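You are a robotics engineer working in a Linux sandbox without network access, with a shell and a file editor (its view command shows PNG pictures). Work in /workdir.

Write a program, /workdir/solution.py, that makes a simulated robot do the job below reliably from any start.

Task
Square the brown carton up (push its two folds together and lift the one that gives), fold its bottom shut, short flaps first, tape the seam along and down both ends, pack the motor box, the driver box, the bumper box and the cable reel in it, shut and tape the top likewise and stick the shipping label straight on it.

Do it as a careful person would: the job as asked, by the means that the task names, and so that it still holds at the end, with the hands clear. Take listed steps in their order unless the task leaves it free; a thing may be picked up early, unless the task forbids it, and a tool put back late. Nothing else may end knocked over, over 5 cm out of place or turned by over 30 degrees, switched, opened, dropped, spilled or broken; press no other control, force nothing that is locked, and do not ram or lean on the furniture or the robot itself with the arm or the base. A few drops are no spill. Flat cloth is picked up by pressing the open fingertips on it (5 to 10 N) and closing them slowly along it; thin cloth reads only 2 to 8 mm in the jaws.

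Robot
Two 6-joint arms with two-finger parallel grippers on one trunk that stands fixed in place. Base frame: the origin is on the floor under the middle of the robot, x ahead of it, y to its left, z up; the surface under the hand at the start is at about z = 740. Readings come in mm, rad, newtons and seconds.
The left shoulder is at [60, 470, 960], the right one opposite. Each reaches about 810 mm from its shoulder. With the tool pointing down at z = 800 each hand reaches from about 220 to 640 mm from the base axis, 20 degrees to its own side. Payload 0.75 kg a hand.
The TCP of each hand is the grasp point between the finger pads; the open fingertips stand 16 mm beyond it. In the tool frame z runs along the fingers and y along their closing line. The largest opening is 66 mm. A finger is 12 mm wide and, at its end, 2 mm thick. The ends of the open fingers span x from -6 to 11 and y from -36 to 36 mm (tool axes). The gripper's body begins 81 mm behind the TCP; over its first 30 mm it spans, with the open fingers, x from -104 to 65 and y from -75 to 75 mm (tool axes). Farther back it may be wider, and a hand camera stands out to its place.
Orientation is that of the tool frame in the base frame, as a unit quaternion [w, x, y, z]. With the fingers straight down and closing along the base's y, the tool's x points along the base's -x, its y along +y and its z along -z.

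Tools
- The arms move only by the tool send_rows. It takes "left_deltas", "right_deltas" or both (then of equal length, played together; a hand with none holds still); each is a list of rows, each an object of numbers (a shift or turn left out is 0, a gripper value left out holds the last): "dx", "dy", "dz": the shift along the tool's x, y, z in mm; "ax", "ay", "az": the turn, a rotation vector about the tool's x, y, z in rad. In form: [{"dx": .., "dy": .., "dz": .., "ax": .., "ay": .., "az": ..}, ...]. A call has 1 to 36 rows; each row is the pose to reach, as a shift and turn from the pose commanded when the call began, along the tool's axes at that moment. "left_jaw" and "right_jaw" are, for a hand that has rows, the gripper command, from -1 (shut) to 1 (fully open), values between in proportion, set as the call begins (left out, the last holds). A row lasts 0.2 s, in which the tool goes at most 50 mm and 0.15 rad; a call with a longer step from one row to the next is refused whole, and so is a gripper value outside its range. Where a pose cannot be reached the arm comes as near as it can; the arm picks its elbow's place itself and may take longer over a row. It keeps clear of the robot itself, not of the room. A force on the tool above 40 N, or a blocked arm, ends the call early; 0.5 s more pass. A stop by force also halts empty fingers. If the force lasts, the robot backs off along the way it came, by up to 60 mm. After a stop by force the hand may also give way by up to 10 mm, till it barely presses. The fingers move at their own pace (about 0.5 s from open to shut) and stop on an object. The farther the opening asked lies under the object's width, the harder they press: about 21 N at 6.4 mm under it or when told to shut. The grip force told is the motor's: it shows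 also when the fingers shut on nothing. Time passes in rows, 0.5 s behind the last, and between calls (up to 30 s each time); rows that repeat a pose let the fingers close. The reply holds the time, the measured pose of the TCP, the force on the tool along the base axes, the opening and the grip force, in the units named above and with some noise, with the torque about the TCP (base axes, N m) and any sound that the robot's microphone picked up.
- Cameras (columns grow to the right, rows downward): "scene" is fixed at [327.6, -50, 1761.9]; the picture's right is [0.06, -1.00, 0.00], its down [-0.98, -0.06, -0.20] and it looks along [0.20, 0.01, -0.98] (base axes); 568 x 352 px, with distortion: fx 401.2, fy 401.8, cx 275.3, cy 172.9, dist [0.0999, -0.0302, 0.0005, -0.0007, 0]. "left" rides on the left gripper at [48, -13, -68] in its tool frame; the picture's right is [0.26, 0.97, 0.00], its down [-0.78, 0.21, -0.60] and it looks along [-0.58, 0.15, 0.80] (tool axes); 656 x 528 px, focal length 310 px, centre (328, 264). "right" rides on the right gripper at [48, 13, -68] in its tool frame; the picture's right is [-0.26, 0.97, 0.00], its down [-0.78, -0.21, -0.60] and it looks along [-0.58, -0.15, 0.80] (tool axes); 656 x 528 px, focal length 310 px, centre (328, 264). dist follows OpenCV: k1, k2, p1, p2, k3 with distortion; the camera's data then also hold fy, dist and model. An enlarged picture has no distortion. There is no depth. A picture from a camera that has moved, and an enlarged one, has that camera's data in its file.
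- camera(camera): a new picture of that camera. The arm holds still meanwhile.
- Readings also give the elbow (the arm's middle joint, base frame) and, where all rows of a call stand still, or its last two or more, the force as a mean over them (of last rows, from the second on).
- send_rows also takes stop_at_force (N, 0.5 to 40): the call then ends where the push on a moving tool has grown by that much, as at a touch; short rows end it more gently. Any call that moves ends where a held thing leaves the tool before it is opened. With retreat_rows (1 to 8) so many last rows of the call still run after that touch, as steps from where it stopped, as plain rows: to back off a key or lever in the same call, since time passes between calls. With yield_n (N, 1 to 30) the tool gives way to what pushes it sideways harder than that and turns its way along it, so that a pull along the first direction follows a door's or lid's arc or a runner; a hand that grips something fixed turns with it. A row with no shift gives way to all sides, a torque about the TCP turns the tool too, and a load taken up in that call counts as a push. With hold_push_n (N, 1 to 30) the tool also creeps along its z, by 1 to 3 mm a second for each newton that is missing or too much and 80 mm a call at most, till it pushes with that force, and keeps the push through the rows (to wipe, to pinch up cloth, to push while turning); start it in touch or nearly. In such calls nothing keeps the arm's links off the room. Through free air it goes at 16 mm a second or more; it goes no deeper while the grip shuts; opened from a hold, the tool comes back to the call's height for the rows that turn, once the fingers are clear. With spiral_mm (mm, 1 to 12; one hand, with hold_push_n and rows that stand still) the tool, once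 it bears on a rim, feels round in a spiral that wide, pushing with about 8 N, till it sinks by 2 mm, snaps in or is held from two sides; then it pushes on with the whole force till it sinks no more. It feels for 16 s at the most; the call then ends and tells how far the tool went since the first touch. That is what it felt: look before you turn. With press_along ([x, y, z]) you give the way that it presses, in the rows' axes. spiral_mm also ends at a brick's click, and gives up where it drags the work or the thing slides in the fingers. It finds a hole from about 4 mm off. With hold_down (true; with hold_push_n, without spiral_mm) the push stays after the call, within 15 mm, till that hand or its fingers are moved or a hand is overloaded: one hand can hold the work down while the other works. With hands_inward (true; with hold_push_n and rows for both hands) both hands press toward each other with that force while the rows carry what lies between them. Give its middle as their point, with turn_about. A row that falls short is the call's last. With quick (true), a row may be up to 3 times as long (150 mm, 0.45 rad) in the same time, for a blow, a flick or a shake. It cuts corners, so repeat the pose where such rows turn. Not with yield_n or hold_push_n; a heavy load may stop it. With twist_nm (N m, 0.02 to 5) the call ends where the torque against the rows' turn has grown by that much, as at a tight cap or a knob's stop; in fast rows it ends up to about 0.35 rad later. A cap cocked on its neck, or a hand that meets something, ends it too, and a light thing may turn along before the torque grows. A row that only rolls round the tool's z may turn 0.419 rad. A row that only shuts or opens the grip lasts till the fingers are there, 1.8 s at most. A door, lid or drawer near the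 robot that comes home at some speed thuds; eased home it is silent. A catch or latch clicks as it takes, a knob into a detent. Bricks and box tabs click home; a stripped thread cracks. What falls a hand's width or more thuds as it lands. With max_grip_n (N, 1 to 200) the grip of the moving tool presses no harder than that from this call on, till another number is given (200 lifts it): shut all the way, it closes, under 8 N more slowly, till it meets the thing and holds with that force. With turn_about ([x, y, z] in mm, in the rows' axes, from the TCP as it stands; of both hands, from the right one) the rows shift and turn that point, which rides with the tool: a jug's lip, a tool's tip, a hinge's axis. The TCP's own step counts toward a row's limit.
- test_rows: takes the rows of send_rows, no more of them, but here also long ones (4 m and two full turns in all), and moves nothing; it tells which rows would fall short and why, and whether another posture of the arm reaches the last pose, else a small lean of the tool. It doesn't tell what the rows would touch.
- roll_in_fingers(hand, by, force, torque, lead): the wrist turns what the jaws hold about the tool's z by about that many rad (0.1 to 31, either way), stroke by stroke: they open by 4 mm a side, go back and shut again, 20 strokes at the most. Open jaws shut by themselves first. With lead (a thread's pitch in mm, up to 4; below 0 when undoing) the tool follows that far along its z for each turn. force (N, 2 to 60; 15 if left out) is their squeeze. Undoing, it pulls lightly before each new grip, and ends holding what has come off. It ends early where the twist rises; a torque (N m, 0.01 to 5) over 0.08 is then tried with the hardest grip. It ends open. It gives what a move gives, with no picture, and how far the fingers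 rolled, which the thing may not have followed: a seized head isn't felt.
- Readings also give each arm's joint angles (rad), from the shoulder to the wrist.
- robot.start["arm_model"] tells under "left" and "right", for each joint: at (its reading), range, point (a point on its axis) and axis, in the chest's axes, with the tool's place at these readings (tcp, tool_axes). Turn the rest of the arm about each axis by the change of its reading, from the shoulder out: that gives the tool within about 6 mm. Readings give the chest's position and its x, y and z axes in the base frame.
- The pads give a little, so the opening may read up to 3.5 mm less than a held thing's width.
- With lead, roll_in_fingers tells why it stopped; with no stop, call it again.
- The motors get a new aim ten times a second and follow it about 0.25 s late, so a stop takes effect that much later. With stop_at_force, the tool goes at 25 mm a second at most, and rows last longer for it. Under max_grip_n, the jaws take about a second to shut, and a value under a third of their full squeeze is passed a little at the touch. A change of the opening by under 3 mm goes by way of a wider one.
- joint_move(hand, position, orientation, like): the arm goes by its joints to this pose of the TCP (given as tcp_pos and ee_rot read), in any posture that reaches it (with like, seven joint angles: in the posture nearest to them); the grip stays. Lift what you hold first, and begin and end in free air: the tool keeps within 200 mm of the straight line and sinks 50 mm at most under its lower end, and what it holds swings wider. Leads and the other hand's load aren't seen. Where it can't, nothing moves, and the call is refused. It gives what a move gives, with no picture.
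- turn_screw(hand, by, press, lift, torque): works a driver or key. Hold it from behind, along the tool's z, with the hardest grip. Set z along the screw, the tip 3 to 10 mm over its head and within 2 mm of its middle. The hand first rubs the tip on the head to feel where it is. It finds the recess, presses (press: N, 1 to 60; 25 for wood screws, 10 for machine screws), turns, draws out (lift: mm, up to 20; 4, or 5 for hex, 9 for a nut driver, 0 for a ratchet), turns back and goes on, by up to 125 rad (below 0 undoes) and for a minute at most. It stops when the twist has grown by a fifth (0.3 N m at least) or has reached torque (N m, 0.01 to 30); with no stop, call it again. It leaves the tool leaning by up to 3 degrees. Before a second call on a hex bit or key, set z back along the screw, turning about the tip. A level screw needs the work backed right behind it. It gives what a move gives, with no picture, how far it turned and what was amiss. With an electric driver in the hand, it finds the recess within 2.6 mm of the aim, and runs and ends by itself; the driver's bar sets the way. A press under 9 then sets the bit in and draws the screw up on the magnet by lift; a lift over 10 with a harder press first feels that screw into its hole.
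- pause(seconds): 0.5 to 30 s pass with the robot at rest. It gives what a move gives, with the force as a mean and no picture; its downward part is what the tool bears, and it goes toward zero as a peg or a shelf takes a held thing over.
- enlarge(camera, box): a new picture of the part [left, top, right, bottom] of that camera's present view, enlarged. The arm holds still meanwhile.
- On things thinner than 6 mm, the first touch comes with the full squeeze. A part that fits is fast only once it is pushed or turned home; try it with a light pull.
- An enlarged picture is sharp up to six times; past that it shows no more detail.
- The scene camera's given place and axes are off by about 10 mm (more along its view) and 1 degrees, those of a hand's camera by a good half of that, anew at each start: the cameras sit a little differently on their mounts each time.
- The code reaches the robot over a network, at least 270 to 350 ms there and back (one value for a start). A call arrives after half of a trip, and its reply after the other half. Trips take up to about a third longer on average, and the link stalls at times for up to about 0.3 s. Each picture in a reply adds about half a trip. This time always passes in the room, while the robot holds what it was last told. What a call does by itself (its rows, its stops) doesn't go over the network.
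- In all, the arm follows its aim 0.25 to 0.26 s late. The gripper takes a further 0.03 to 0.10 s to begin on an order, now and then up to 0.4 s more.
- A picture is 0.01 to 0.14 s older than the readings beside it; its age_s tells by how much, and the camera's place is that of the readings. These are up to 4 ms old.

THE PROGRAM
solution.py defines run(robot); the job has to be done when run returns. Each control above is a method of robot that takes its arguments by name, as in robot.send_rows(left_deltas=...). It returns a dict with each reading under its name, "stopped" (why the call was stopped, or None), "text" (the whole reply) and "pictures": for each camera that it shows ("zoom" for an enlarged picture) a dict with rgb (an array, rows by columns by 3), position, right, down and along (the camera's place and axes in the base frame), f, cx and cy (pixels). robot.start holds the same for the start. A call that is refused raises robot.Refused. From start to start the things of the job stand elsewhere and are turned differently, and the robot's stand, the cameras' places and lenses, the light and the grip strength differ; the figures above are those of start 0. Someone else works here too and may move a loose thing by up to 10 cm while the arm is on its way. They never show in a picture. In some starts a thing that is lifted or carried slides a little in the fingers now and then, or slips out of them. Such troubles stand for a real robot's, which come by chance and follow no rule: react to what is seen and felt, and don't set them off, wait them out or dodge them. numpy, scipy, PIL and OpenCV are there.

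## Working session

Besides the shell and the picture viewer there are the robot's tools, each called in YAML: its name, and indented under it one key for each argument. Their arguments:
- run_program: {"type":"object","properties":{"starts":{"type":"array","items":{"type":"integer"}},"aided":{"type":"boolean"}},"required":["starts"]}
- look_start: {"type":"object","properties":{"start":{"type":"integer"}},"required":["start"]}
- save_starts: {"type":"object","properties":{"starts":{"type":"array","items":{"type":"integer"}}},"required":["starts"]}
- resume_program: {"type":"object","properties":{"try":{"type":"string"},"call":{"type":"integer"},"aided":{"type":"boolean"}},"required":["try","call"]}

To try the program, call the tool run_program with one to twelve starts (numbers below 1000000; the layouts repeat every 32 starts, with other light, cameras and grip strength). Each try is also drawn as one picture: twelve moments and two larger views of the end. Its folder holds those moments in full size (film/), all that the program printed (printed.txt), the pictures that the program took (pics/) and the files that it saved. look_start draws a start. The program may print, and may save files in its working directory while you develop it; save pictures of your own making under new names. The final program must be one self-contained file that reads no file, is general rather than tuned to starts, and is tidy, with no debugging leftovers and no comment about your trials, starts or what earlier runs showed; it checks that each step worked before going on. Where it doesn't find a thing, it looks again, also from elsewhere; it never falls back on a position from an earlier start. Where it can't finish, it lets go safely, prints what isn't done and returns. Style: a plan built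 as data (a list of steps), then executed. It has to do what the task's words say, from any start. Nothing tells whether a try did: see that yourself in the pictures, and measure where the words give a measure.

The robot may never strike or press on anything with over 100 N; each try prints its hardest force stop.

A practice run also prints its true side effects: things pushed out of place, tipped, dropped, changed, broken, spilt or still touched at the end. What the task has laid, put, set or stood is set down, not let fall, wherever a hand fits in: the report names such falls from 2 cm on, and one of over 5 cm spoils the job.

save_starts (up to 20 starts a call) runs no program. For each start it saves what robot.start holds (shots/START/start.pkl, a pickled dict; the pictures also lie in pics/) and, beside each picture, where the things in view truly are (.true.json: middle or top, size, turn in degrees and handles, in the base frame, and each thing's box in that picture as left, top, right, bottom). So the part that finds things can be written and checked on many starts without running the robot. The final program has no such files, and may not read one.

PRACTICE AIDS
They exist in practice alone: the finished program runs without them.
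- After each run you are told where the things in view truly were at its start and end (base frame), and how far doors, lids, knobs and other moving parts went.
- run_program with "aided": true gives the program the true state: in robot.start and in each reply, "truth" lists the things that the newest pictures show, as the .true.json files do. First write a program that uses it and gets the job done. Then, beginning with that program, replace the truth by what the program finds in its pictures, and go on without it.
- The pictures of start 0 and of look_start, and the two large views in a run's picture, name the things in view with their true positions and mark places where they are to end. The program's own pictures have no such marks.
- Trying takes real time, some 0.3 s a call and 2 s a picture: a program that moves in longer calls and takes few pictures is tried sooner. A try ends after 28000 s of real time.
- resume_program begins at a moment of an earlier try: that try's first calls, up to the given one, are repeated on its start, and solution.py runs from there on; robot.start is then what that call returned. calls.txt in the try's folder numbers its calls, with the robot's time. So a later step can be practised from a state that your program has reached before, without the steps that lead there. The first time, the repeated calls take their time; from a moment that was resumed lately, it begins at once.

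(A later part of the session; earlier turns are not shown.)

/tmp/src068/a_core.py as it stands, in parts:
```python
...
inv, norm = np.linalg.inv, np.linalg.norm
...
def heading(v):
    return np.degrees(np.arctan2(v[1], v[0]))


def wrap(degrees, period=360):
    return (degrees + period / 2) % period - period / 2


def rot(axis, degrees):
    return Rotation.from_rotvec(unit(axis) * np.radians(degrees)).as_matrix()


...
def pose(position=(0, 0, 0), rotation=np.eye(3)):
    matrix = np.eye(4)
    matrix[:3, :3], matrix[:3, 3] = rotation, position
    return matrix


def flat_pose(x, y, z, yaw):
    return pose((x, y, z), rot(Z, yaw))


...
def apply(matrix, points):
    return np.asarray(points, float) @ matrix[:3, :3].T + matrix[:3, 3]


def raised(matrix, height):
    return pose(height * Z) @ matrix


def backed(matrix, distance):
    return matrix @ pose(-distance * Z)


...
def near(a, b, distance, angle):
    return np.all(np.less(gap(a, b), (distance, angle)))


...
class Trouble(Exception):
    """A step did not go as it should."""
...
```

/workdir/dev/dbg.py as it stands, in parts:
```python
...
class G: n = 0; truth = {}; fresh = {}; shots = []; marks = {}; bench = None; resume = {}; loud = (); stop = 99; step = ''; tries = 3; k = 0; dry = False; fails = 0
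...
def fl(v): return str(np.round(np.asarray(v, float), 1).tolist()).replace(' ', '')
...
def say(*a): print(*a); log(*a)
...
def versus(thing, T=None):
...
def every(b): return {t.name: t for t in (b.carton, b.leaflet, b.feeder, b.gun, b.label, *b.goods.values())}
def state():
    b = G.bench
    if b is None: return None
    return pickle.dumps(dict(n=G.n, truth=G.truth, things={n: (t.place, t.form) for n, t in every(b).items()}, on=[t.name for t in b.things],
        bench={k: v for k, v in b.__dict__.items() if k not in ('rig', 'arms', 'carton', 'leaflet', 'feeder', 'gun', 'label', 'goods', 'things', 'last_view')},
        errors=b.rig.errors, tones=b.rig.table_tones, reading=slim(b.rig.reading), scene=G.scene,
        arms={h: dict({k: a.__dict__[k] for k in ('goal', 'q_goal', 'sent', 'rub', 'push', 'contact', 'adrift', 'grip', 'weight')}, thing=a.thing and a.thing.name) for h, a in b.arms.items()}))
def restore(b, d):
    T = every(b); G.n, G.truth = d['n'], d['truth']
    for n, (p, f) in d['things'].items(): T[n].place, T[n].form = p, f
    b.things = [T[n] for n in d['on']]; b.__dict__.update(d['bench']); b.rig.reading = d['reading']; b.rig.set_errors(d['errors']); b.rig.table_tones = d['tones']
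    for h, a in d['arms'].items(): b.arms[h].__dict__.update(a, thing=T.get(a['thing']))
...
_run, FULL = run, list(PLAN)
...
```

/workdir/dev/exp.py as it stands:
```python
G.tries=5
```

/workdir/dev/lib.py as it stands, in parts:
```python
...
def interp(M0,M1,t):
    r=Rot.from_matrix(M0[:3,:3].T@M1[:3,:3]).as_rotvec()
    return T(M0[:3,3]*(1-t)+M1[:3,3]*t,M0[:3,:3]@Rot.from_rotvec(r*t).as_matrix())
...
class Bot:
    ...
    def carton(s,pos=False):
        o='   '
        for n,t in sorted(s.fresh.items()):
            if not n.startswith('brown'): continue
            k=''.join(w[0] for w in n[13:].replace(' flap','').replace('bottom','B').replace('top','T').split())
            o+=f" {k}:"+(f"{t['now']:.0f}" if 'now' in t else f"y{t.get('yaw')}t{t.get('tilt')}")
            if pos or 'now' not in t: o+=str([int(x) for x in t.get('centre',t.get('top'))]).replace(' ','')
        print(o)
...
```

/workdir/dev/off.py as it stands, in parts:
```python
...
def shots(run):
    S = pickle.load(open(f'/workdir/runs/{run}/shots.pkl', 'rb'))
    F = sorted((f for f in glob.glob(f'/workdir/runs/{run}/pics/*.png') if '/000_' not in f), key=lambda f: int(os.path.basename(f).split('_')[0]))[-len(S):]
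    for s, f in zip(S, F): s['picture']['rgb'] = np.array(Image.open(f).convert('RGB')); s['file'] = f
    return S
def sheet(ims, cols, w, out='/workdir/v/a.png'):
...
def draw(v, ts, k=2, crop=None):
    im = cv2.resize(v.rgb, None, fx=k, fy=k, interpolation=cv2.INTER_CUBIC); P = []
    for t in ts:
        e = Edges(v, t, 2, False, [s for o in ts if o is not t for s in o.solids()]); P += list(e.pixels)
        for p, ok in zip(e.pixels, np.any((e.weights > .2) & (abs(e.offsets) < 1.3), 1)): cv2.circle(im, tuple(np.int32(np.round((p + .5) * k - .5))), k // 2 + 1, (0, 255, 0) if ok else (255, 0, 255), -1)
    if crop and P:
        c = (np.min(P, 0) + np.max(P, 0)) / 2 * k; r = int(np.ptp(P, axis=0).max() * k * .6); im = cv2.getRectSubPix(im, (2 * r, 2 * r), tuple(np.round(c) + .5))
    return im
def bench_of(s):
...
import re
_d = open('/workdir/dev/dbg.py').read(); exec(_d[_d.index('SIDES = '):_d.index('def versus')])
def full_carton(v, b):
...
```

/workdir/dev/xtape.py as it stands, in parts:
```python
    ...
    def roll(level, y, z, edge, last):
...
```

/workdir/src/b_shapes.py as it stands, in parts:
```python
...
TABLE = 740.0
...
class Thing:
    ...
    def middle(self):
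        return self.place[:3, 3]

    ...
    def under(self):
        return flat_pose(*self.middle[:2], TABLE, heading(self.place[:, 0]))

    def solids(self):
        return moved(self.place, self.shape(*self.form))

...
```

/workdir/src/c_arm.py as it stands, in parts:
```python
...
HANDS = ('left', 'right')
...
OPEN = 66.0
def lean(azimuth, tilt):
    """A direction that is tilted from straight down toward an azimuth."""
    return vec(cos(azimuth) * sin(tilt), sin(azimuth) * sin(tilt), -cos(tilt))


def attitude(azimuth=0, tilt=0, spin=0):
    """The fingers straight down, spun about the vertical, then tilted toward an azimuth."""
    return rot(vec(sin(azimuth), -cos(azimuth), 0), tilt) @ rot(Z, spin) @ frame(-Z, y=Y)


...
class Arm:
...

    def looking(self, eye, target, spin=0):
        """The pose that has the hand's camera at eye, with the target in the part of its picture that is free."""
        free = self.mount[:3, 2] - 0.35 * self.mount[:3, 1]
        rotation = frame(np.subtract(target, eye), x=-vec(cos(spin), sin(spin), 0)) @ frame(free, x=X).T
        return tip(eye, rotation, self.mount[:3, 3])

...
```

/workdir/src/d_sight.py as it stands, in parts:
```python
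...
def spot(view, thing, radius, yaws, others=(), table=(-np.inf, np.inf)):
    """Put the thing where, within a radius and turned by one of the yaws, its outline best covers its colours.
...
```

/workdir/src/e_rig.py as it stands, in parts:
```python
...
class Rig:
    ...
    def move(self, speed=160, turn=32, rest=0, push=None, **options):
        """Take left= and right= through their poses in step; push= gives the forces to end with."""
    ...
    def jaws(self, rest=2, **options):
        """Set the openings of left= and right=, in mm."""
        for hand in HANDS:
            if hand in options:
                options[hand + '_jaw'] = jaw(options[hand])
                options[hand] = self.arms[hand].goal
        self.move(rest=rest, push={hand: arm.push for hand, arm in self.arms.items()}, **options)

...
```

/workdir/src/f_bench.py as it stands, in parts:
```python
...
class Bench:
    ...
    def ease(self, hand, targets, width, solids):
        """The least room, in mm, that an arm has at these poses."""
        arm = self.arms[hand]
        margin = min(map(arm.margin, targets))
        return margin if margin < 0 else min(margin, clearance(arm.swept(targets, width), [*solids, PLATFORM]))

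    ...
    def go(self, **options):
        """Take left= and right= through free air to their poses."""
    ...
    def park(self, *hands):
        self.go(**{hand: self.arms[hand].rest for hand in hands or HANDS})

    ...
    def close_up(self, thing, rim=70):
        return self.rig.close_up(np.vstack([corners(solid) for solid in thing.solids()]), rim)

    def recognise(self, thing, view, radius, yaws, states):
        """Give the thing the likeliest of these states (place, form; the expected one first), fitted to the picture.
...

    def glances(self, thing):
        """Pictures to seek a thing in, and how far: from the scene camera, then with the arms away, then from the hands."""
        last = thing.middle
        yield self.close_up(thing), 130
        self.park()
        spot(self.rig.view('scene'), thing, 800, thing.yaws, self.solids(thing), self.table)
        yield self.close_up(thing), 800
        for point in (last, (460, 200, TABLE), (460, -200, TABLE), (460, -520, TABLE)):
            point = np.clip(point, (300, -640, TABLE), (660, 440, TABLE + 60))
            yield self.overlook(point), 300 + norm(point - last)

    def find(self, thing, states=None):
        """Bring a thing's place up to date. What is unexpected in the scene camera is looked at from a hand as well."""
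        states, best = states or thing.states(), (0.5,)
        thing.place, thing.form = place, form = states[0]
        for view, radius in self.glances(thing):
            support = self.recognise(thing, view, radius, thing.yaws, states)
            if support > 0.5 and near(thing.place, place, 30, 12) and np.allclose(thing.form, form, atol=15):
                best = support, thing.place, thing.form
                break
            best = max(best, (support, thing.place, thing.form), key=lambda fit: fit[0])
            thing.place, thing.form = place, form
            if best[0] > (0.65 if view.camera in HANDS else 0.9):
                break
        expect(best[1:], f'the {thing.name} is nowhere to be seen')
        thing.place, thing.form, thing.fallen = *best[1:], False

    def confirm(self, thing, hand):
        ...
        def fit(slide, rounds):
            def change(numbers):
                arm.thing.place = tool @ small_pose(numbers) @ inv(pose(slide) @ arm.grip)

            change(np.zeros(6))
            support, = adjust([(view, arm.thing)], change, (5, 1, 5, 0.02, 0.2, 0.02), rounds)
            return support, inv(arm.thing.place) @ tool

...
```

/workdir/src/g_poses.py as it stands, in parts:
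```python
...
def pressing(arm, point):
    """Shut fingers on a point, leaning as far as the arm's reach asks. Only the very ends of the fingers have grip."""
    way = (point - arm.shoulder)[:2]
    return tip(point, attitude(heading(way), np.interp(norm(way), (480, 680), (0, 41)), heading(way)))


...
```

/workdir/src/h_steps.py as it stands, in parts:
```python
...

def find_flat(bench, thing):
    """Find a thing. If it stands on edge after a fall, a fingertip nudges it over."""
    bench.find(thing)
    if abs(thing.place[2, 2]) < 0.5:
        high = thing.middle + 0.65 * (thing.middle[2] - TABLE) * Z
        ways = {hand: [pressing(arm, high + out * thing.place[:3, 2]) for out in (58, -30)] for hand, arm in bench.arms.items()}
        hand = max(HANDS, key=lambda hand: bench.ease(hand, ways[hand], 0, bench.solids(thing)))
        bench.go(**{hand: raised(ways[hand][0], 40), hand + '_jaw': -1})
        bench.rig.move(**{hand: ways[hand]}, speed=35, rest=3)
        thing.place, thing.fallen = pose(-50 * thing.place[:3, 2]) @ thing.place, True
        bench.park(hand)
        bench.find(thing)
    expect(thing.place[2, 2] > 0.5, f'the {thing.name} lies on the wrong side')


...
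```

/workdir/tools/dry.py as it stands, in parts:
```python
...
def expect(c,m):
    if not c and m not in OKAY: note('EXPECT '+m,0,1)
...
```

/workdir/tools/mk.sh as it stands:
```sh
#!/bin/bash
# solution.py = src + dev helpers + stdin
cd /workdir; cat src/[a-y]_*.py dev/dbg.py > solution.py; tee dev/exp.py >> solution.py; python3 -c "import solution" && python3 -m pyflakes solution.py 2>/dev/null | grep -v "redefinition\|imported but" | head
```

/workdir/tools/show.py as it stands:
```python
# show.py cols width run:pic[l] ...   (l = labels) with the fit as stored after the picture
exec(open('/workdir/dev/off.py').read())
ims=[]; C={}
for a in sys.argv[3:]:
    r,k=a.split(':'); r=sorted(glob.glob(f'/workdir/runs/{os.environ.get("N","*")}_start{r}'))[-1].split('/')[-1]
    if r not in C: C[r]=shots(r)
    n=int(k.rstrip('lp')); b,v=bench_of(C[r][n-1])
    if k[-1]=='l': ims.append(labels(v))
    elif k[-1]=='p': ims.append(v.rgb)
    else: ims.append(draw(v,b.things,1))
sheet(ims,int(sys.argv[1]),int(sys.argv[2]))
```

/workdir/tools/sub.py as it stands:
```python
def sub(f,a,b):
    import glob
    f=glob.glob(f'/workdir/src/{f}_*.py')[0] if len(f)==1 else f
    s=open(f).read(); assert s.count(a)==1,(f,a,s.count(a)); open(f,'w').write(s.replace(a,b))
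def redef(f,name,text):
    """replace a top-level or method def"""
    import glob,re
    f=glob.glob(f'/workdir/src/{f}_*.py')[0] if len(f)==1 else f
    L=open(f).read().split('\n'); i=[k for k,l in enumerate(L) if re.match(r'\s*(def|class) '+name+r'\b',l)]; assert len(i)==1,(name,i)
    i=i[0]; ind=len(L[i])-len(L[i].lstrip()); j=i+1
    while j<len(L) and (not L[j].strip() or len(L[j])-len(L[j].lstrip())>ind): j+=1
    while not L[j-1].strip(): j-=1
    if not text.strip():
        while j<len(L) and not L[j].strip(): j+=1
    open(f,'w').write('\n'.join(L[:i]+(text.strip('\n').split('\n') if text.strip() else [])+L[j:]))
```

```bash
cd /workdir && python3 - <<'E'
exec(open('tools/sub.py').read())
redef('f','find','''
    def find(self, thing, states=None):
        """Bring a thing's place up to date. What is unexpected in the scene camera is looked at from a hand as well."""
        states, best = states or thing.states(), (0.5,)
        thing.place, thing.form = place, form = states[0]
        for view, radius in self.glances(thing):
            support = self.recognise(thing, view, radius, range(-180, 180, 6) if thing.fallen else thing.yaws, states)
            if support > 0.5 and near(thing.place, place, 30, 12) and np.allclose(thing.form, form, atol=15) and not thing.fallen:
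                return
            best = max(best, (support, thing.place, thing.form), key=lambda fit: fit[0])
            thing.place, thing.form = place, form
            if best[0] > (0.65 if view.camera in HANDS else 0.9):
                break
        expect(best[1:], f'the {thing.name} is nowhere to be seen')
        thing.place, thing.form, thing.fallen = *best[1:], False
''')
sub('dev/dbg.py',"things={n: (t.place, t.form) for n, t in every(b).items()},","things={n: (t.place, t.form) for n, t in every(b).items()}, fallen=[n for n, t in every(b).items() if t.fallen],")
sub('dev/dbg.py',"    b.things = [T[n] for n in d['on']];","    for n in d.get('fallen', ()): T[n].fallen = True\n    b.things = [T[n] for n in d['on']];")
E
cat /tmp/d1.txt; python3 - <<'E'
exec(open('/workdir/dev/off.py').read())
ims=[]
for run in ('074_start85','067_start38','068_start70','068_start85'):
    S=shots(run); n=0
    for k,s in enumerate(S):
        t={t['name']:t for t in s['truth'] or []}.get('red tape gun')
        if not t or s['n']<{'074_start85':256,'067_start38':311,'068_start70':256,'068_start85':350}[run] or n>6: continue
        n+=1
        try: b,v=bench_of(s)
        except Exception as e: print(run,e); break
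        g=b.gun; g.fallen=True; g.place=flat_pose(*np.add(t['centre'],(20,30,0)),-20); t0=time.time(); o=''
        for st in g.states(): o+=f' {b.recognise(g,v,130,range(-180,180,6),[st]):.2f}'
        g.place=flat_pose(*np.add(t['centre'],(20,30,0)),-20); sup=b.recognise(g,v,130,range(-180,180,6),g.states())
        print(run,k+1,v.camera,o,f'-> {sup:.2f}',g.middle,g.place[:3,2],'true',t['centre'],t.get('tilt'),f'{(time.time()-t0)/2:.1f}s'); ims.append(draw(v,[g],1))
sheet(ims[:8],4,400)
E
```

```text
0 t=886 n=264 [[450, -110, -42], [444, 46, -56]] 
13 t=842 n=255 [[444, -110, -43], [438, 46, -56]] 
17 t=837 n=252 [[438, -122, -43], [408, 22, -59]] 
074_start85 80 scene  -0.35 -0.35 -0.35 -0.35 -> -0.35 [ 572. -581.  769.] [0. 0. 1.] true [552.0, -611.0, 786.0] 90 0.6s
074_start85 81 scene  -0.35 -0.35 -0.35 -0.35 -> -0.35 [ 572. -581.  769.] [0. 0. 1.] true [552.0, -611.0, 786.0] 90 0.6s
074_start85 82 scene  0.16 0.60 0.16 0.15 -> 0.56 [ 582.6 -595.8  799.3] [ 0.4 -0.9  0. ] true [552.0, -611.0, 786.0] 90 0.7s
074_start85 83 scene  0.17 0.57 0.28 0.25 -> 0.53 [ 585.6 -594.7  799.3] [ 0.4 -0.9  0. ] true [552.0, -611.0, 786.0] 90 0.6s
074_start85 84 scene  0.18 0.60 0.18 0.14 -> 0.56 [ 582.8 -595.9  799.3] [ 0.4 -0.9  0. ] true [552.0, -611.0, 786.0] 90 0.6s
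074_start85 85 right  0.17 0.61 0.36 0.47 -> 0.57 [ 583.8 -594.1  799.3] [ 0.4 -0.9  0. ] true [552.0, -611.0, 786.0] 90 0.7s
074_start85 86 left  -0.35 -0.35 -0.35 -0.35 -> -0.35 [ 572. -581.  769.] [0. 0. 1.] true [552.0, -611.0, 786.0] 90 0.6s
068_start85 108 scene  0.66 0.19 0.15 0.46 -> 0.66 [ 545.3 -585.1  769. ] [0. 0. 1.] true [531.0, -620.0, 769.0] 0 0.6s
068_start85 109 right  0.30 -0.22 -0.24 -0.12 -> 0.30 [ 557.1 -570.5  769. ] [0. 0. 1.] true [531.0, -620.0, 769.0] 0 0.7s
068_start85 110 scene  0.61 0.13 0.13 0.45 -> 0.61 [ 545.1 -585.2  769. ] [0. 0. 1.] true [531.0, -620.0, 769.0] 0 0.7s
068_start85 111 right  0.18 -0.25 -0.25 -0.14 -> 0.18 [ 545.  -584.2  769. ] [0. 0. 1.] true [531.0, -620.0, 769.0] 0 0.7s
068_start85 112 scene  0.62 0.13 0.13 0.65 -> 0.62 [ 545.1 -585.2  769. ] [0. 0. 1.] true [531.0, -620.0, 769.0] 0 0.6s
068_start85 113 right  0.21 -0.19 -0.23 -0.16 -> 0.21 [ 545.6 -585.3  769. ] [0. 0. 1.] true [531.0, -620.0, 769.0] 0 0.7s
068_start85 114 scene  0.63 0.13 0.15 0.67 -> 0.63 [ 546.3 -586.4  767. ] [ 0.  0. -1.] true [531.0, -620.0, 769.0] 0 0.7s
```

View /workdir/v/a.png

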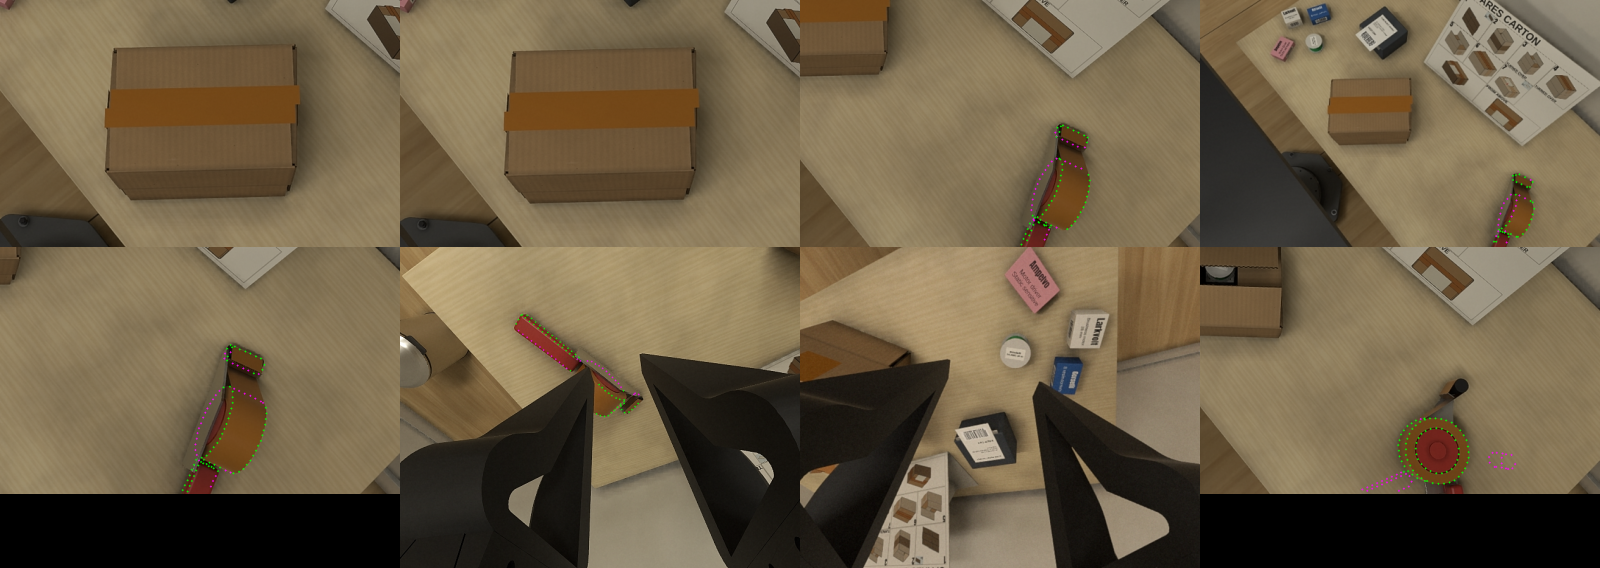

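```bash
cd /workdir && python3 - <<'E'
exec(open('tools/sub.py').read())
sub('f','''            if support > 0.5 and near(thing.place, place, 30, 12) and np.allclose(thing.form, form, atol=15) and not thing.fallen:
                return
''','''            if thing.fallen:
                support += 0.1 if view.camera in HANDS else -0.1
            elif support > 0.5 and near(thing.place, place, 30, 12) and np.allclose(thing.form, form, atol=15):
                return
''')
redef('h','find_flat','''
def nudge_over(bench, thing):
    """A fingertip lays a thing flat that stands on edge."""
    high = thing.middle + 0.65 * (thing.middle[2] - TABLE) * Z
    ways = {hand: [pressing(arm, high + out * thing.place[:3, 2]) for out in (58, -30)] for hand, arm in bench.arms.items()}
    hand = max(HANDS, key=lambda hand: bench.ease(hand, ways[hand], 0, bench.solids(thing)))
    bench.go(**{hand: raised(ways[hand][0], 40), hand + '_jaw': -1})
    bench.rig.move(**{hand: ways[hand]}, speed=35, rest=3)


def roll_on_edge(bench, gun):
    """The gun lies on its open side. Its handle is swung up round the far edge of the roll."""
    rig, edge, grip = bench.rig, pose((0, 54, 26)), pose((-76, -26, 3), rot(X, 180) @ attitude(0, 15, 180))
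    way = [gun.place @ edge @ pose(rotation=rot(X, angle)) @ inv(edge) @ grip for angle in range(0, 81, 20)]
    bench.go(right=backed(way[0], 80), right_jaw=1)
    rig.move(right=way[0], speed=60)
    rig.jaws(right=0, rest=3)
    rig.move(right=way, speed=50, turn=20)
    rig.jaws(right=OPEN)
    rig.move(right=backed(way[-1], 90), speed=50)


def find_flat(bench, thing):
    """Find a thing, and turn it the right way up if it has fallen on another side."""
    bench.find(thing)
    for remedy, level in ((roll_on_edge, -0.5), (nudge_over, 0.5)):
        if thing.place[2, 2] < level:
            thing.fallen = True
            remedy(bench, thing)
            bench.park()
            bench.find(thing)
    expect(thing.place[2, 2] > 0.5, f'the {thing.name} lies on the wrong side')
''')
E
tools/mk.sh <<'E'
G.resume={85:'074'}; G.tries=4; G.stop=10
def exp(b):
    g=b.gun
    if not b.passes[-1]:
        b.homes[g.name]=g.place; b.passes[-1]=2; g.fallen=True; b.carton.form[1:5]=90
        for h in HANDS: b.arms[h].adrift=True
        b.park(); b.find(g); say(versus(g), fl(g.place[:3,2]))
        g.place=g.place@pose(rotation=rot(Y,180)); nudge_over(b,g); g.place=g.place@pose(rotation=rot(Y,180)); g.fallen=True; b.park()
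        say('B at call',G.n)
FULL[8]=('exp',exp)
E
cat /tmp/d1.txt
```

```text
0 t=886 n=264 [[450, -110, -42], [444, 46, -56]] 
13 t=842 n=255 [[444, -110, -43], [438, 46, -56]] 
17 t=837 n=252 [[438, -122, -43], [408, 22, -59]] 
19 t=815 n=243 [[444, -110, -43], [408, 22, -59]] 
20 t=866 n=262 [[444, -110, -43], [408, 22, -59]] 
```

resume_program:
  try: "074_start85"
  call: 263
  aided: true

```text
start 85: the program ran to its end; ended at 843 s after 90 calls; force stops 0; side effects: none; picture: runs/075_start85/film.png
truly, at the start (base frame, mm): brown carton middle [406.0, -153.0, 742.0], turned -61.0 degrees; motor box middle [339.0, 78.0, 759.0], turned -15.0 degrees; brown carton inside top [369.0, -174.0, 818.0], turned -61.0 degrees; driver box middle [386.0, 276.0, 751.0], turned 25.0 degrees; bumper box middle [614.0, -43.0, 756.0], turned 69.0 degrees; cable reel middle [448.0, 54.0, 757.0], turned 92.0 degrees; shipping label middle [646.0, 94.0, 815.0], turned -90.0 degrees; brown carton left bottom flap middle [317.0, -163.0, 748.0], turned to 0.0 degrees (shut 90.0, open 0.0); brown carton left wall middle [389.0, -123.0, 748.0], turned to 2.0 degrees (shut 90.0, open 0.0); brown carton front bottom flap middle [331.0, -196.0, 742.0], turned to 0.0 degrees (shut 90.0, open 0.0); brown carton left top flap middle [461.0, -82.0, 748.0], turned to 0.0 degrees (shut 90.0, open 0.0); brown carton front top flap middle [481.0, -111.0, 742.0], turned to 0.0 degrees (shut 90.0, open 0.0); brown carton back bottom flap middle [405.0, -326.0, 751.0], turned to 0.0 degrees (shut 90.0, open 0.0); brown carton back wall middle [480.0, -284.0, 751.0], turned to 178.0 degrees (shut 90.0, open 0.0); brown carton back top flap middle [555.0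, -241.0, 751.0], turned to 0.0 degrees (shut 90.0, open 0.0); label feeder middle [672.0, 94.0, 777.0], turned -90.0 degrees
truly, at the end (base frame, mm): brown carton middle [511.0, -52.0, 864.0], turned 141.0 degrees; motor box middle [478.0, 344.0, 759.0], turned -17.0 degrees; brown carton inside top [463.0, -112.0, 906.0], turned 141.0 degrees; driver box middle [386.0, 276.0, 751.0], turned 25.0 degrees; bumper box middle [557.0, 301.0, 756.0], turned -19.0 degrees; cable reel middle [479.0, 222.0, 757.0], turned 64.0 degrees; shipping label middle [646.0, 94.0, 815.0], turned -90.0 degrees; red tape gun middle [552.0, -611.0, 786.0], turned 25.0 degrees
truly, parts that move: brown carton left bottom flap turns from 90 (shut) to 0 (open) degrees: 0 at the start, 0 to 150.6 on the way, 90 at the end; brown carton left wall turns from 90 (shut) to 0 (open) degrees: 2 at the start, 2 to 135 on the way, 87.5 at the end; brown carton front bottom flap turns from 90 (shut) to 0 (open) degrees: 0 at the start, -0.1 to 90.3 on the way, 90.3 at the end; brown carton left top flap turns from 90 (shut) to 0 (open) degrees: 0 at the start, 0 to 0 on the way, -0 at the end; brown carton front top flap turns from 90 (shut) to 0 (open) degrees: 0 at the start, -3.7 to 3.7 on the way, 2 at the end; brown carton back bottom flap turns from 90 (shut) to 0 (open) degrees: 0 at the start, -5.6 to 90.3 on the way, 90.2 at the end; brown carton back wall turns from 90 (shut) to 0 (open) degrees: 178 at the start, 45 to 178 on the way, 92.5 at the end; brown carton back top flap turns from 90 (shut) to 0 (open) degrees: 0 at the start, -1.8 to 5.8 on the way, -0.1 at the end
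```

```bash
cd /workdir; cut -c1-200 runs/075_start85/log.txt | head -40; grep -v '^ *$' runs/075_start85/printed.txt | tail -8
```

```text
== 8 exp call 170 t=402
  [173 t=657] exp:2093 |l [248,580,1080] e[-2.2,-0.1,0.2] F[2,0,2] w45 |r [248,-580,1080] e[-2.4,0.2,0.2] F[1,-1,0] w25
   PIC 1 n=174 scene exp:2093
   SEEN scene 0.59 tape gun [583,-596,799] ERR [-1.4,0.8,-0.6] yaw -1 tilt 90
  [175 t=659] exp:2093 |l [248,580,1080] e[-2.2,-0.1,0.2] F[2,0,1] w45 |r [248,-580,1080] e[-2.4,0.2,0.2] F[2,-1,0] w25
   PIC 2 n=176 scene exp:2093
   PIC 3 n=177 scene exp:2093
   SEEN scene 0.56 tape gun [583,-596,799] ERR [-1.2,0.8,-0.6] yaw -1 tilt 90
  [178 t=665] overlook:944 |r [480,-490,1058] e[2.4,-0.2,0.4] F[-6,0,-2] w0
   PIC 4 n=179 right overlook:945
  [180 t=668] overlook:946 |r [249,-580,1081] e[-1.1,-0.0,1.0] F[4,-1,3] w0
   SEEN right 0.32 tape gun [592,-614,799] ERR [6.4,-12.7,-0.6] yaw -9 tilt 90
  [181 t=673] overlook:944 |l [404,238,1033] e[-0.3,-4.0,-0.1] F[-5,3,-1] w0
   PIC 5 n=182 left overlook:945
  [183 t=678] overlook:946 |l [250,579,1079] e[-1.0,-0.7,-0.7] F[3,1,2] w0
   SEEN left -0.28 tape gun [267,392,794] ERR [-252.3,985.3,3.5] yaw 36 tilt 90
  [184 t=683] overlook:944 |r [397,-237,1030] e[-0.6,0.6,-0.3] F[-6,-3,-3] w0
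   PIC 6 n=185 right overlook:945
  [186 t=687] overlook:946 |r [250,-580,1080] e[-0.4,0.1,0.1] F[4,-1,3] w0
   SEEN right -0.16 tape gun [366,-86,767] ERR [-165.7,492.4,-19.0] yaw 21 tilt 90
  [187 t=690] overlook:944 |r [430,-512,1036] e[0.6,0.5,-1.4] F[-7,0,-3] w0
   PIC 7 n=188 right overlook:945
  [189 t=693] overlook:946 |r [251,-580,1080] e[0.2,-0.3,0.1] F[4,-1,2] w0
   SEEN right -0.11 tape gun [556,-505,769] ERR [-19.6,77.2,-17.0] yaw 11 tilt 90
FAILED the tape gun is nowhere to be seen
  [190 t=696] withdraw:1933 |l [248,579,1079] e[-3.0,-0.6,-0.8] F[3,0,2] w25
  [191 t=697] withdraw:1933 |r [250,-580,1080] e[-0.7,-0.0,-0.0] F[3,0,2] w25
  [192 t=699] withdraw:1934 |l [250,581,1125] e[-0.5,0.9,0.3] F[-2,-1,-3] w25 |r [250,-581,1124] e[-0.5,-1.3,-0.9] F[-3,2,-5] w25
  [193 t=700] withdraw:1940 |l [250,581,1080] e[-0.2,1.1,0.2] F[4,2,2] w25
  [194 t=702] withdraw:1940 |r [250,-581,1080] e[-0.4,-0.9,-0.1] F[4,-2,3] w25
== 8 exp call 194 t=702
== 9 leave the tape gun in its place call 194 t=702
  [195 t=703] at_home:1805 |r [250,-581,1080] e[-0.6,-1.3,-0.1] F[3,-2,2] w25
   PIC 8 n=196 scene find_flat:1320
   SEEN scene 0.58 tape gun [583,-596,799] ERR [-1.3,0.8,-0.6] yaw -1 tilt 90
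  [197 t=706] find_flat:1320 |l [250,581,1080] e[-0.7,0.8,0.0] F[2,1,2] w25 |r [249,-581,1080] e[-1.1,-1.0,-0.5] F[2,-2,2] w25
   PIC 9 n=198 scene find_flat:1320
   PIC 10 n=199 scene find_flat:1320
   SEEN scene 0.56 tape gun [583,-596,799] ERR [-1.2,0.8,-0.6] yaw -1 tilt 90
  [200 t=712] overlook:944 |r [477,-489,1057] e[-0.3,0.9,-0.1] F[-6,0,-2] w0
== 8 exp call 194 t=702
== 9 leave the tape gun in its place call 194 t=702
Could not leave the tape gun in its place: the tape gun is nowhere to be seen
== 9 leave the tape gun in its place call 216 t=749
Could not leave the tape gun in its place: the tape gun is nowhere to be seen
== 9 leave the tape gun in its place call 238 t=796
Could not leave the tape gun in its place: the tape gun is nowhere to be seen
stopped at 9 call 260
```

```bash
cd /workdir && N=075 python3 tools/show.py 3 520 85:4p 85:4l 85:7p
```

```text
(no output)
```

View /workdir/v/a.png

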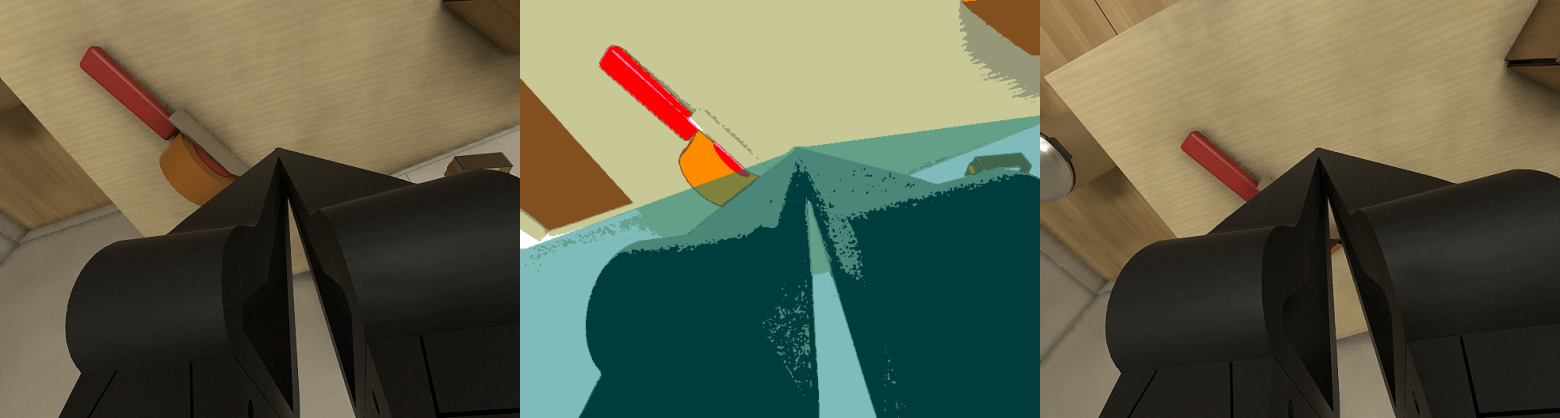

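```bash
cd /workdir && python3 - <<'E'
exec(open('tools/sub.py').read())
sub('c','''    def looking(self, eye, target, spin=0):
        """The pose that has the hand's camera at eye, with the target in the part of its picture that is free."""
        free = self.mount[:3, 2] - 0.35 * self.mount[:3, 1]''','''    def looking(self, eye, target, spin=0, rise=0.35):
        """The pose that has the hand's camera at eye, with the target above the fingers in its picture."""
        free = self.mount[:3, 2] - rise * self.mount[:3, 1]''')
redef('f','overlook','''
    def overlook(self, point, yaw):
        """A picture of a point from above, taken by the nearer hand; it is widest along this yaw."""
        hand = HANDS[int(point[1] < 0)]
        arm = self.arms[hand]
        way = (point - arm.shoulder)[:2]
        eye = point - 380 * lean(heading(way), np.interp(norm(way), (300, 760), (0, 46)))
        spin = heading(way) + wrap(yaw + 90 - heading(way), 180)
        self.go(**{hand: arm.looking(eye, point, spin, 0.48), hand + '_jaw': 1}, rest=1)
        view = self.rig.view(hand)
        self.park(hand)
        return view
''')
redef('f','glances','''
    def glances(self, thing):
        """Pictures to seek a thing in, and how far: from the scene camera, then with the arms away, then from the hands."""
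        last = thing.middle
        yield self.close_up(thing), 130
        self.park()
        spot(self.rig.view('scene'), thing, 800, thing.yaws, self.solids(thing), self.table)
        yield self.close_up(thing), 800
        for place in (thing.place, *(flat_pose(460, y, TABLE, 0) for y in (280, 40, -200, -400, -600))):
            point = np.clip(place[:3, 3], (300, -640, TABLE), (660, 440, TABLE + 60))
            yield self.overlook(point, heading(place[:, 0])), 300 + norm(point - last)
''')
redef('f','find','''
    def find(self, thing, states=None):
        """Bring a thing's place up to date. What is unexpected in the scene camera is looked at from a hand as well."""
        states = states or thing.states()
        thing.place, thing.form = place, form = states[0]
        best = 0.35, place, form
        for view, radius in self.glances(thing):
            support = self.recognise(thing, view, radius, range(-180, 180, 6) if thing.fallen else thing.yaws, states)
            if thing.fallen:
                support += 0.15 * (view.camera in HANDS)
            elif support > 0.5 and near(thing.place, place, 30, 12) and np.allclose(thing.form, form, atol=15):
                return
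            best = max(best, (support, thing.place, thing.form), key=lambda fit: fit[0])
            thing.place, thing.form = best[1:]
            if best[0] > (0.65 if view.camera in HANDS else 0.9):
                break
        if best[0] < 0.5:
            thing.place, thing.form = place, form
            raise Trouble(f'the {thing.name} is nowhere to be seen')
        thing.fallen = False
''')
E
grep -n "bench.find(\|find_folded(\|find_square(" src/h_steps.py | wc -l; cp dev/exp.py /tmp/e.py; tools/mk.sh < /tmp/e.py; cat /tmp/d1.txt | tail -10 | cut -c1-220
```

```text
22
16 t=829 n=246 [[444, -122, -42], [408, 22, -59]] 
6 t=968 n=289 [[444, -122, -42], [360, -32, -70]] 
24 t=869 n=263 [[444, -116, -42], [402, 10, -62]] 
25 t=881 n=262 [[444, -122, -42], [402, 16, -62]] 
26 t=839 n=255 [[444, -122, -42], [408, 22, -59]] l.fing-feeder0@pick:91 0.27
27 t=843 n=254 [[444, -110, -43], [408, 16, -59]] 
28 t=860 n=263 [[444, -110, -43], [408, 22, -59]] 
29 t=820 n=247 [[444, -110, -43], [408, 22, -59]] 
30 t=896 n=272 [[444, -110, -43], [390, 4, -64]] 
31 t=842 n=256 [[444, -128, -42], [378, -8, -66]] l.fing-feeder0@pick:86 0.73; l.fing-feeder0@pick:91 0.9
```

resume_program:
  try: "074_start85"
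  call: 263
  aided: true

```text
start 85: the program ran to its end; ended at 831 s after 87 calls; force stops 0; side effects: none; picture: runs/076_start85/film.png
truly, at the start (base frame, mm): brown carton middle [406.0, -153.0, 742.0], turned -61.0 degrees; motor box middle [339.0, 78.0, 759.0], turned -15.0 degrees; brown carton inside top [369.0, -174.0, 818.0], turned -61.0 degrees; driver box middle [386.0, 276.0, 751.0], turned 25.0 degrees; bumper box middle [614.0, -43.0, 756.0], turned 69.0 degrees; cable reel middle [448.0, 54.0, 757.0], turned 92.0 degrees; shipping label middle [646.0, 94.0, 815.0], turned -90.0 degrees; brown carton left bottom flap middle [317.0, -163.0, 748.0], turned to 0.0 degrees (shut 90.0, open 0.0); brown carton left wall middle [389.0, -123.0, 748.0], turned to 2.0 degrees (shut 90.0, open 0.0); brown carton front bottom flap middle [331.0, -196.0, 742.0], turned to 0.0 degrees (shut 90.0, open 0.0); brown carton left top flap middle [461.0, -82.0, 748.0], turned to 0.0 degrees (shut 90.0, open 0.0); brown carton front top flap middle [481.0, -111.0, 742.0], turned to 0.0 degrees (shut 90.0, open 0.0); brown carton back bottom flap middle [405.0, -326.0, 751.0], turned to 0.0 degrees (shut 90.0, open 0.0); brown carton back wall middle [480.0, -284.0, 751.0], turned to 178.0 degrees (shut 90.0, open 0.0); brown carton back top flap middle [555.0, -241.0, 751.0], turned to 0.0 degrees (shut 90.0, open 0.0); label feeder middle [672.0, 94.0, 777.0], turned -90.0 degrees
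truly, at the end (base frame, mm): brown carton middle [511.0, -52.0, 864.0], turned 141.0 degrees; motor box middle [478.0, 344.0, 759.0], turned -17.0 degrees; brown carton inside top [463.0, -112.0, 906.0], turned 141.0 degrees; driver box middle [386.0, 276.0, 751.0], turned 25.0 degrees; bumper box middle [557.0, 301.0, 756.0], turned -19.0 degrees; cable reel middle [479.0, 222.0, 757.0], turned 64.0 degrees; shipping label middle [646.0, 94.0, 815.0], turned -90.0 degrees; red tape gun middle [421.0, -507.0, 786.0], turned 89.0 degrees
truly, parts that move: brown carton left bottom flap turns from 90 (shut) to 0 (open) degrees: 0 at the start, 0 to 90 on the way, 90 at the end; brown carton left wall turns from 90 (shut) to 0 (open) degrees: 2 at the start, 2 to 87.5 on the way, 87.5 at the end; brown carton front bottom flap turns from 90 (shut) to 0 (open) degrees: 0 at the start, 0 to 90.3 on the way, 90.3 at the end; brown carton left top flap turns from 90 (shut) to 0 (open) degrees: 0 at the start, 0 to 0 on the way, -0 at the end; brown carton front top flap turns from 90 (shut) to 0 (open) degrees: 0 at the start, 0 to 0 on the way, 0 at the end; brown carton back bottom flap turns from 90 (shut) to 0 (open) degrees: 0 at the start, 0 to 90.2 on the way, 90.2 at the end; brown carton back wall turns from 90 (shut) to 0 (open) degrees: 178 at the start, 92.5 to 178 on the way, 92.5 at the end; brown carton back top flap turns from 90 (shut) to 0 (open) degrees: 0 at the start, -0.1 to 0 on the way, -0.1 at the end
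```

```bash
cd /workdir; grep -v "PIC\|overlook\|withdraw\|find_flat\|exp:" runs/076_start85/log.txt | cut -c1-150  | head -60
```

```text
== 8 exp call 170 t=402
   SEEN scene 0.59 tape gun [583,-596,799] ERR [-1.4,0.8,-0.6] yaw -1 tilt 90
   SEEN scene 0.56 tape gun [583,-596,799] ERR [-1.3,0.8,-0.6] yaw -1 tilt 90
   SEEN right 0.62 tape gun [584,-594,799] ERR [0.3,2.8,-0.6] yaw -1 tilt 90
tape gun [584,-594,799] ERR [0.3,2.8,-0.6] yaw -1 tilt 90 [0.4,-0.9,0.0]
  [181 t=673] nudge_over:1306 |r [560,-541,894] e[1.0,-0.2,0.1] F[-7,2,0] w0
  [182 t=678] nudge_over:1307 |r [594,-619,854] e[1.8,1.3,1.1] F[-8,2,2] w0
B at call 183
== 9 leave the tape gun in its place call 183 t=682
  [184 t=683] at_home:1809 |r [250,-579,1081] e[-0.5,1.0,1.0] F[4,0,3] w0
   SEEN scene 0.55 tape gun [601,-651,799]
   SEEN scene 0.56 tape gun [601,-651,799]
   SEEN right 0.71 tape gun [601,-648,799]
  [192 t=701] nudge_over:1306 |r [602,-705,892] e[-0.4,-2.1,-0.3] F[1,-1,2] w0
  [193 t=706] nudge_over:1307 |r [592,-619,856] e[-1.0,-2.2,2.9] F[6,-2,-1] w0
   SEEN scene 0.57 tape gun [583,-582,799] ERR [-1.5,1.0,-0.6] yaw -1 tilt 90
   SEEN scene 0.48 tape gun [582,-582,799] ERR [-1.5,1.0,-0.6] yaw -1 tilt 90
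   SEEN right 0.64 tape gun [585,-579,799] ERR [1.0,3.3,-0.6] yaw 0 tilt 90
FAILED the tape gun lies on the wrong side
== 9 leave the tape gun in its place call 206 t=730
  [207 t=731] at_home:1809 |r [250,-581,1080] e[-0.9,-1.4,0.4] F[3,-1,2] w66
   SEEN scene 0.67 tape gun [582,-582,799] ERR [-1.5,1.0,-0.6] yaw -1 tilt 90
  [209 t=736] nudge_over:1306 |r [604,-633,894] e[-1.0,-1.7,0.7] F[1,0,2] w0
  [210 t=741] nudge_over:1307 |r [565,-557,856] e[-1.0,-2.0,2.4] F[6,-1,-3] w0
   SEEN scene 0.23 tape gun [589,-477,799] ERR [46.2,47.6,-0.6] yaw 0 tilt 90
   SEEN scene 0.27 tape gun [589,-477,799] ERR [45.9,47.6,-0.6] yaw 1 tilt 90
   SEEN right 0.80 tape gun [544,-522,799] ERR [1.0,1.9,-0.6] yaw 1 tilt 90
FAILED the tape gun lies on the wrong side
== 9 leave the tape gun in its place call 223 t=764
  [224 t=766] at_home:1809 |r [249,-581,1081] e[-1.2,-1.4,1.2] F[4,-2,3] w66
   SEEN scene 0.63 tape gun [543,-525,799] ERR [0.4,-0.5,-0.6] yaw 1 tilt 90
  [226 t=770] nudge_over:1306 |r [585,-562,893] e[0.3,-0.0,-0.2] F[-9,1,1] w0
  [227 t=775] nudge_over:1307 |r [521,-508,856] e[1.0,-2.4,2.5] F[8,-1,-2] w0
   SEEN scene 0.35 tape gun [512,-427,799] ERR [26.2,60.3,-0.6] yaw 0 tilt 90
   SEEN scene 0.28 tape gun [513,-427,799] ERR [26.3,59.9,-0.6] yaw 0 tilt 90
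   SEEN right 0.71 tape gun [487,-485,799] ERR [0.7,1.7,-0.6] yaw 1 tilt 90
FAILED the tape gun lies on the wrong side
== 9 leave the tape gun in its place call 240 t=798
  [241 t=799] at_home:1809 |r [249,-581,1081] e[-1.5,-0.7,0.6] F[4,0,3] w66
   SEEN scene 0.71 tape gun [486,-488,799] ERR [0.4,-0.7,-0.6] yaw 1 tilt 90
  [243 t=804] nudge_over:1306 |r [541,-510,893] e[0.3,-2.1,-0.5] F[-8,0,0] w0
  [244 t=809] nudge_over:1307 |r [459,-480,856] e[0.6,-2.6,2.3] F[7,0,-1] w0
   SEEN scene 0.45 tape gun [424,-436,794] ERR [2.1,33.4,3.5] yaw -0 tilt 90
   SEEN scene 0.39 tape gun [424,-436,794] ERR [2.1,33.6,3.5] yaw -0 tilt 90
   SEEN right 0.60 tape gun [421,-470,799] ERR [0.7,1.5,-0.6] yaw 1 tilt 90
FAILED the tape gun lies on the wrong side
stopped at 9 call 257
```

```bash
cd /workdir && python3 - <<'E'
exec(open('tools/sub.py').read())
redef('h','nudge_over','')
redef('h','roll_on_edge','''
def roll_over(bench, thing):
    """Grip a fallen thing from above and roll it by most of a quarter turn; it settles by itself."""
    rig, hold = bench.rig, apply(thing.place, (-92, -26, 0)) if thing is bench.gun else thing.middle
    angle, height = (-80, 72) if thing.place[2, 2] < -0.5 else (-60 * np.sign(thing.place[2, 1]), 45)
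    places = [pose(hold + t * (TABLE + height - hold[2]) * Z, thing.under[:3, :3] @ rot(X, t * angle)) for t in (0, 0.5, 1)]
    grips = [pose(3 * Z, attitude(0, tilt, spin)) for tilt in (15, 30, -15) for spin in (180, 0)]
    ways = [[backed(places[0] @ grip, 80), *(place @ grip for place in places), backed(places[2] @ grip, 80)] for grip in grips]
    hand, way = max(itertools.product(HANDS, ways), key=lambda option: min(10, bench.ease(*option, OPEN, bench.solids(thing))))
    bench.go(**{hand: way[0], hand + '_jaw': 1})
    rig.move(**{hand: way[1]}, speed=60)
    rig.jaws(**{hand: 0}, rest=3)
    thing.fallen = True
    rig.move(**{hand: way[2:4]}, speed=50, turn=20)
    rig.jaws(**{hand: OPEN})
    rig.move(**{hand: way[4]}, speed=50)
    bench.park(hand)
''')
redef('h','find_flat','''
def find_flat(bench, thing):
    """Find a thing, and turn it the right way up if it has fallen on another side."""
    for _ in range(4):
        bench.find(thing)
        if thing.place[2, 2] > 0.5:
            return
        roll_over(bench, thing)
    raise Trouble(f'the {thing.name} lies on the wrong side')
''')
E
tools/mk.sh <<'E'
G.resume={85:'074'}; G.tries=3; G.stop=10
def exp(b):
    g=b.gun
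    if not b.passes[-1]:
        b.homes[g.name]=g.place; b.passes[-1]=2; g.fallen=True; b.carton.form[1:5]=90
        for h in HANDS: b.arms[h].adrift=True
        b.park(); b.find(g); say(versus(g), fl(g.place[:3,2]))
        old=np.sign; np.sign=lambda v:-old(v)
        try: roll_over(b,g)
        finally: np.sign=old
        say('B at call',G.n)
FULL[8]=('exp',exp)
E
```

```text
(no output)
```

resume_program:
  try: "074_start85"
  call: 263
  aided: true

```text
start 85: the program ran to its end; ended at 812 s after 74 calls; force stops 3, the hardest at 45 N; side effects: none; picture: runs/077_start85/film.png
truly, at the start (base frame, mm): brown carton middle [406.0, -153.0, 742.0], turned -61.0 degrees; motor box middle [339.0, 78.0, 759.0], turned -15.0 degrees; brown carton inside top [369.0, -174.0, 818.0], turned -61.0 degrees; driver box middle [386.0, 276.0, 751.0], turned 25.0 degrees; bumper box middle [614.0, -43.0, 756.0], turned 69.0 degrees; cable reel middle [448.0, 54.0, 757.0], turned 92.0 degrees; shipping label middle [646.0, 94.0, 815.0], turned -90.0 degrees; brown carton left bottom flap middle [317.0, -163.0, 748.0], turned to 0.0 degrees (shut 90.0, open 0.0); brown carton left wall middle [389.0, -123.0, 748.0], turned to 2.0 degrees (shut 90.0, open 0.0); brown carton front bottom flap middle [331.0, -196.0, 742.0], turned to 0.0 degrees (shut 90.0, open 0.0); brown carton left top flap middle [461.0, -82.0, 748.0], turned to 0.0 degrees (shut 90.0, open 0.0); brown carton front top flap middle [481.0, -111.0, 742.0], turned to 0.0 degrees (shut 90.0, open 0.0); brown carton back bottom flap middle [405.0, -326.0, 751.0], turned to 0.0 degrees (shut 90.0, open 0.0); brown carton back wall middle [480.0, -284.0, 751.0], turned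 to 178.0 degrees (shut 90.0, open 0.0); brown carton back top flap middle [555.0, -241.0, 751.0], turned to 0.0 degrees (shut 90.0, open 0.0); label feeder middle [672.0, 94.0, 777.0], turned -90.0 degrees
truly, at the end (base frame, mm): brown carton middle [511.0, -52.0, 864.0], turned 141.0 degrees; motor box middle [478.0, 344.0, 759.0], turned -17.0 degrees; brown carton inside top [463.0, -112.0, 906.0], turned 141.0 degrees; driver box middle [386.0, 276.0, 751.0], turned 25.0 degrees; bumper box middle [557.0, 301.0, 756.0], turned -19.0 degrees; cable reel middle [479.0, 222.0, 757.0], turned 64.0 degrees; shipping label middle [646.0, 94.0, 815.0], turned -90.0 degrees; red tape gun middle [440.0, -687.0, 767.0], turned 69.0 degrees
truly, parts that move: brown carton left bottom flap turns from 90 (shut) to 0 (open) degrees: 0 at the start, 0 to 0 on the way, 0 at the end; brown carton left wall turns from 90 (shut) to 0 (open) degrees: 2 at the start, 2 to 2 on the way, 2 at the end; brown carton front bottom flap turns from 90 (shut) to 0 (open) degrees: 0 at the start, 0 to 90.3 on the way, 90.3 at the end; brown carton left top flap turns from 90 (shut) to 0 (open) degrees: 0 at the start, 0 to 0 on the way, 0 at the end; brown carton front top flap turns from 90 (shut) to 0 (open) degrees: 0 at the start, 0 to 2 on the way, 2 at the end; brown carton back bottom flap turns from 90 (shut) to 0 (open) degrees: 0 at the start, 0 to 90.2 on the way, 90.2 at the end; brown carton back wall turns from 90 (shut) to 0 (open) degrees: 178 at the start, 178 to 178 on the way, 178 at the end; brown carton back top flap turns from 90 (shut) to 0 (open) degrees: 0 at the start, 0 to 0 on the way, 0 at the end
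```

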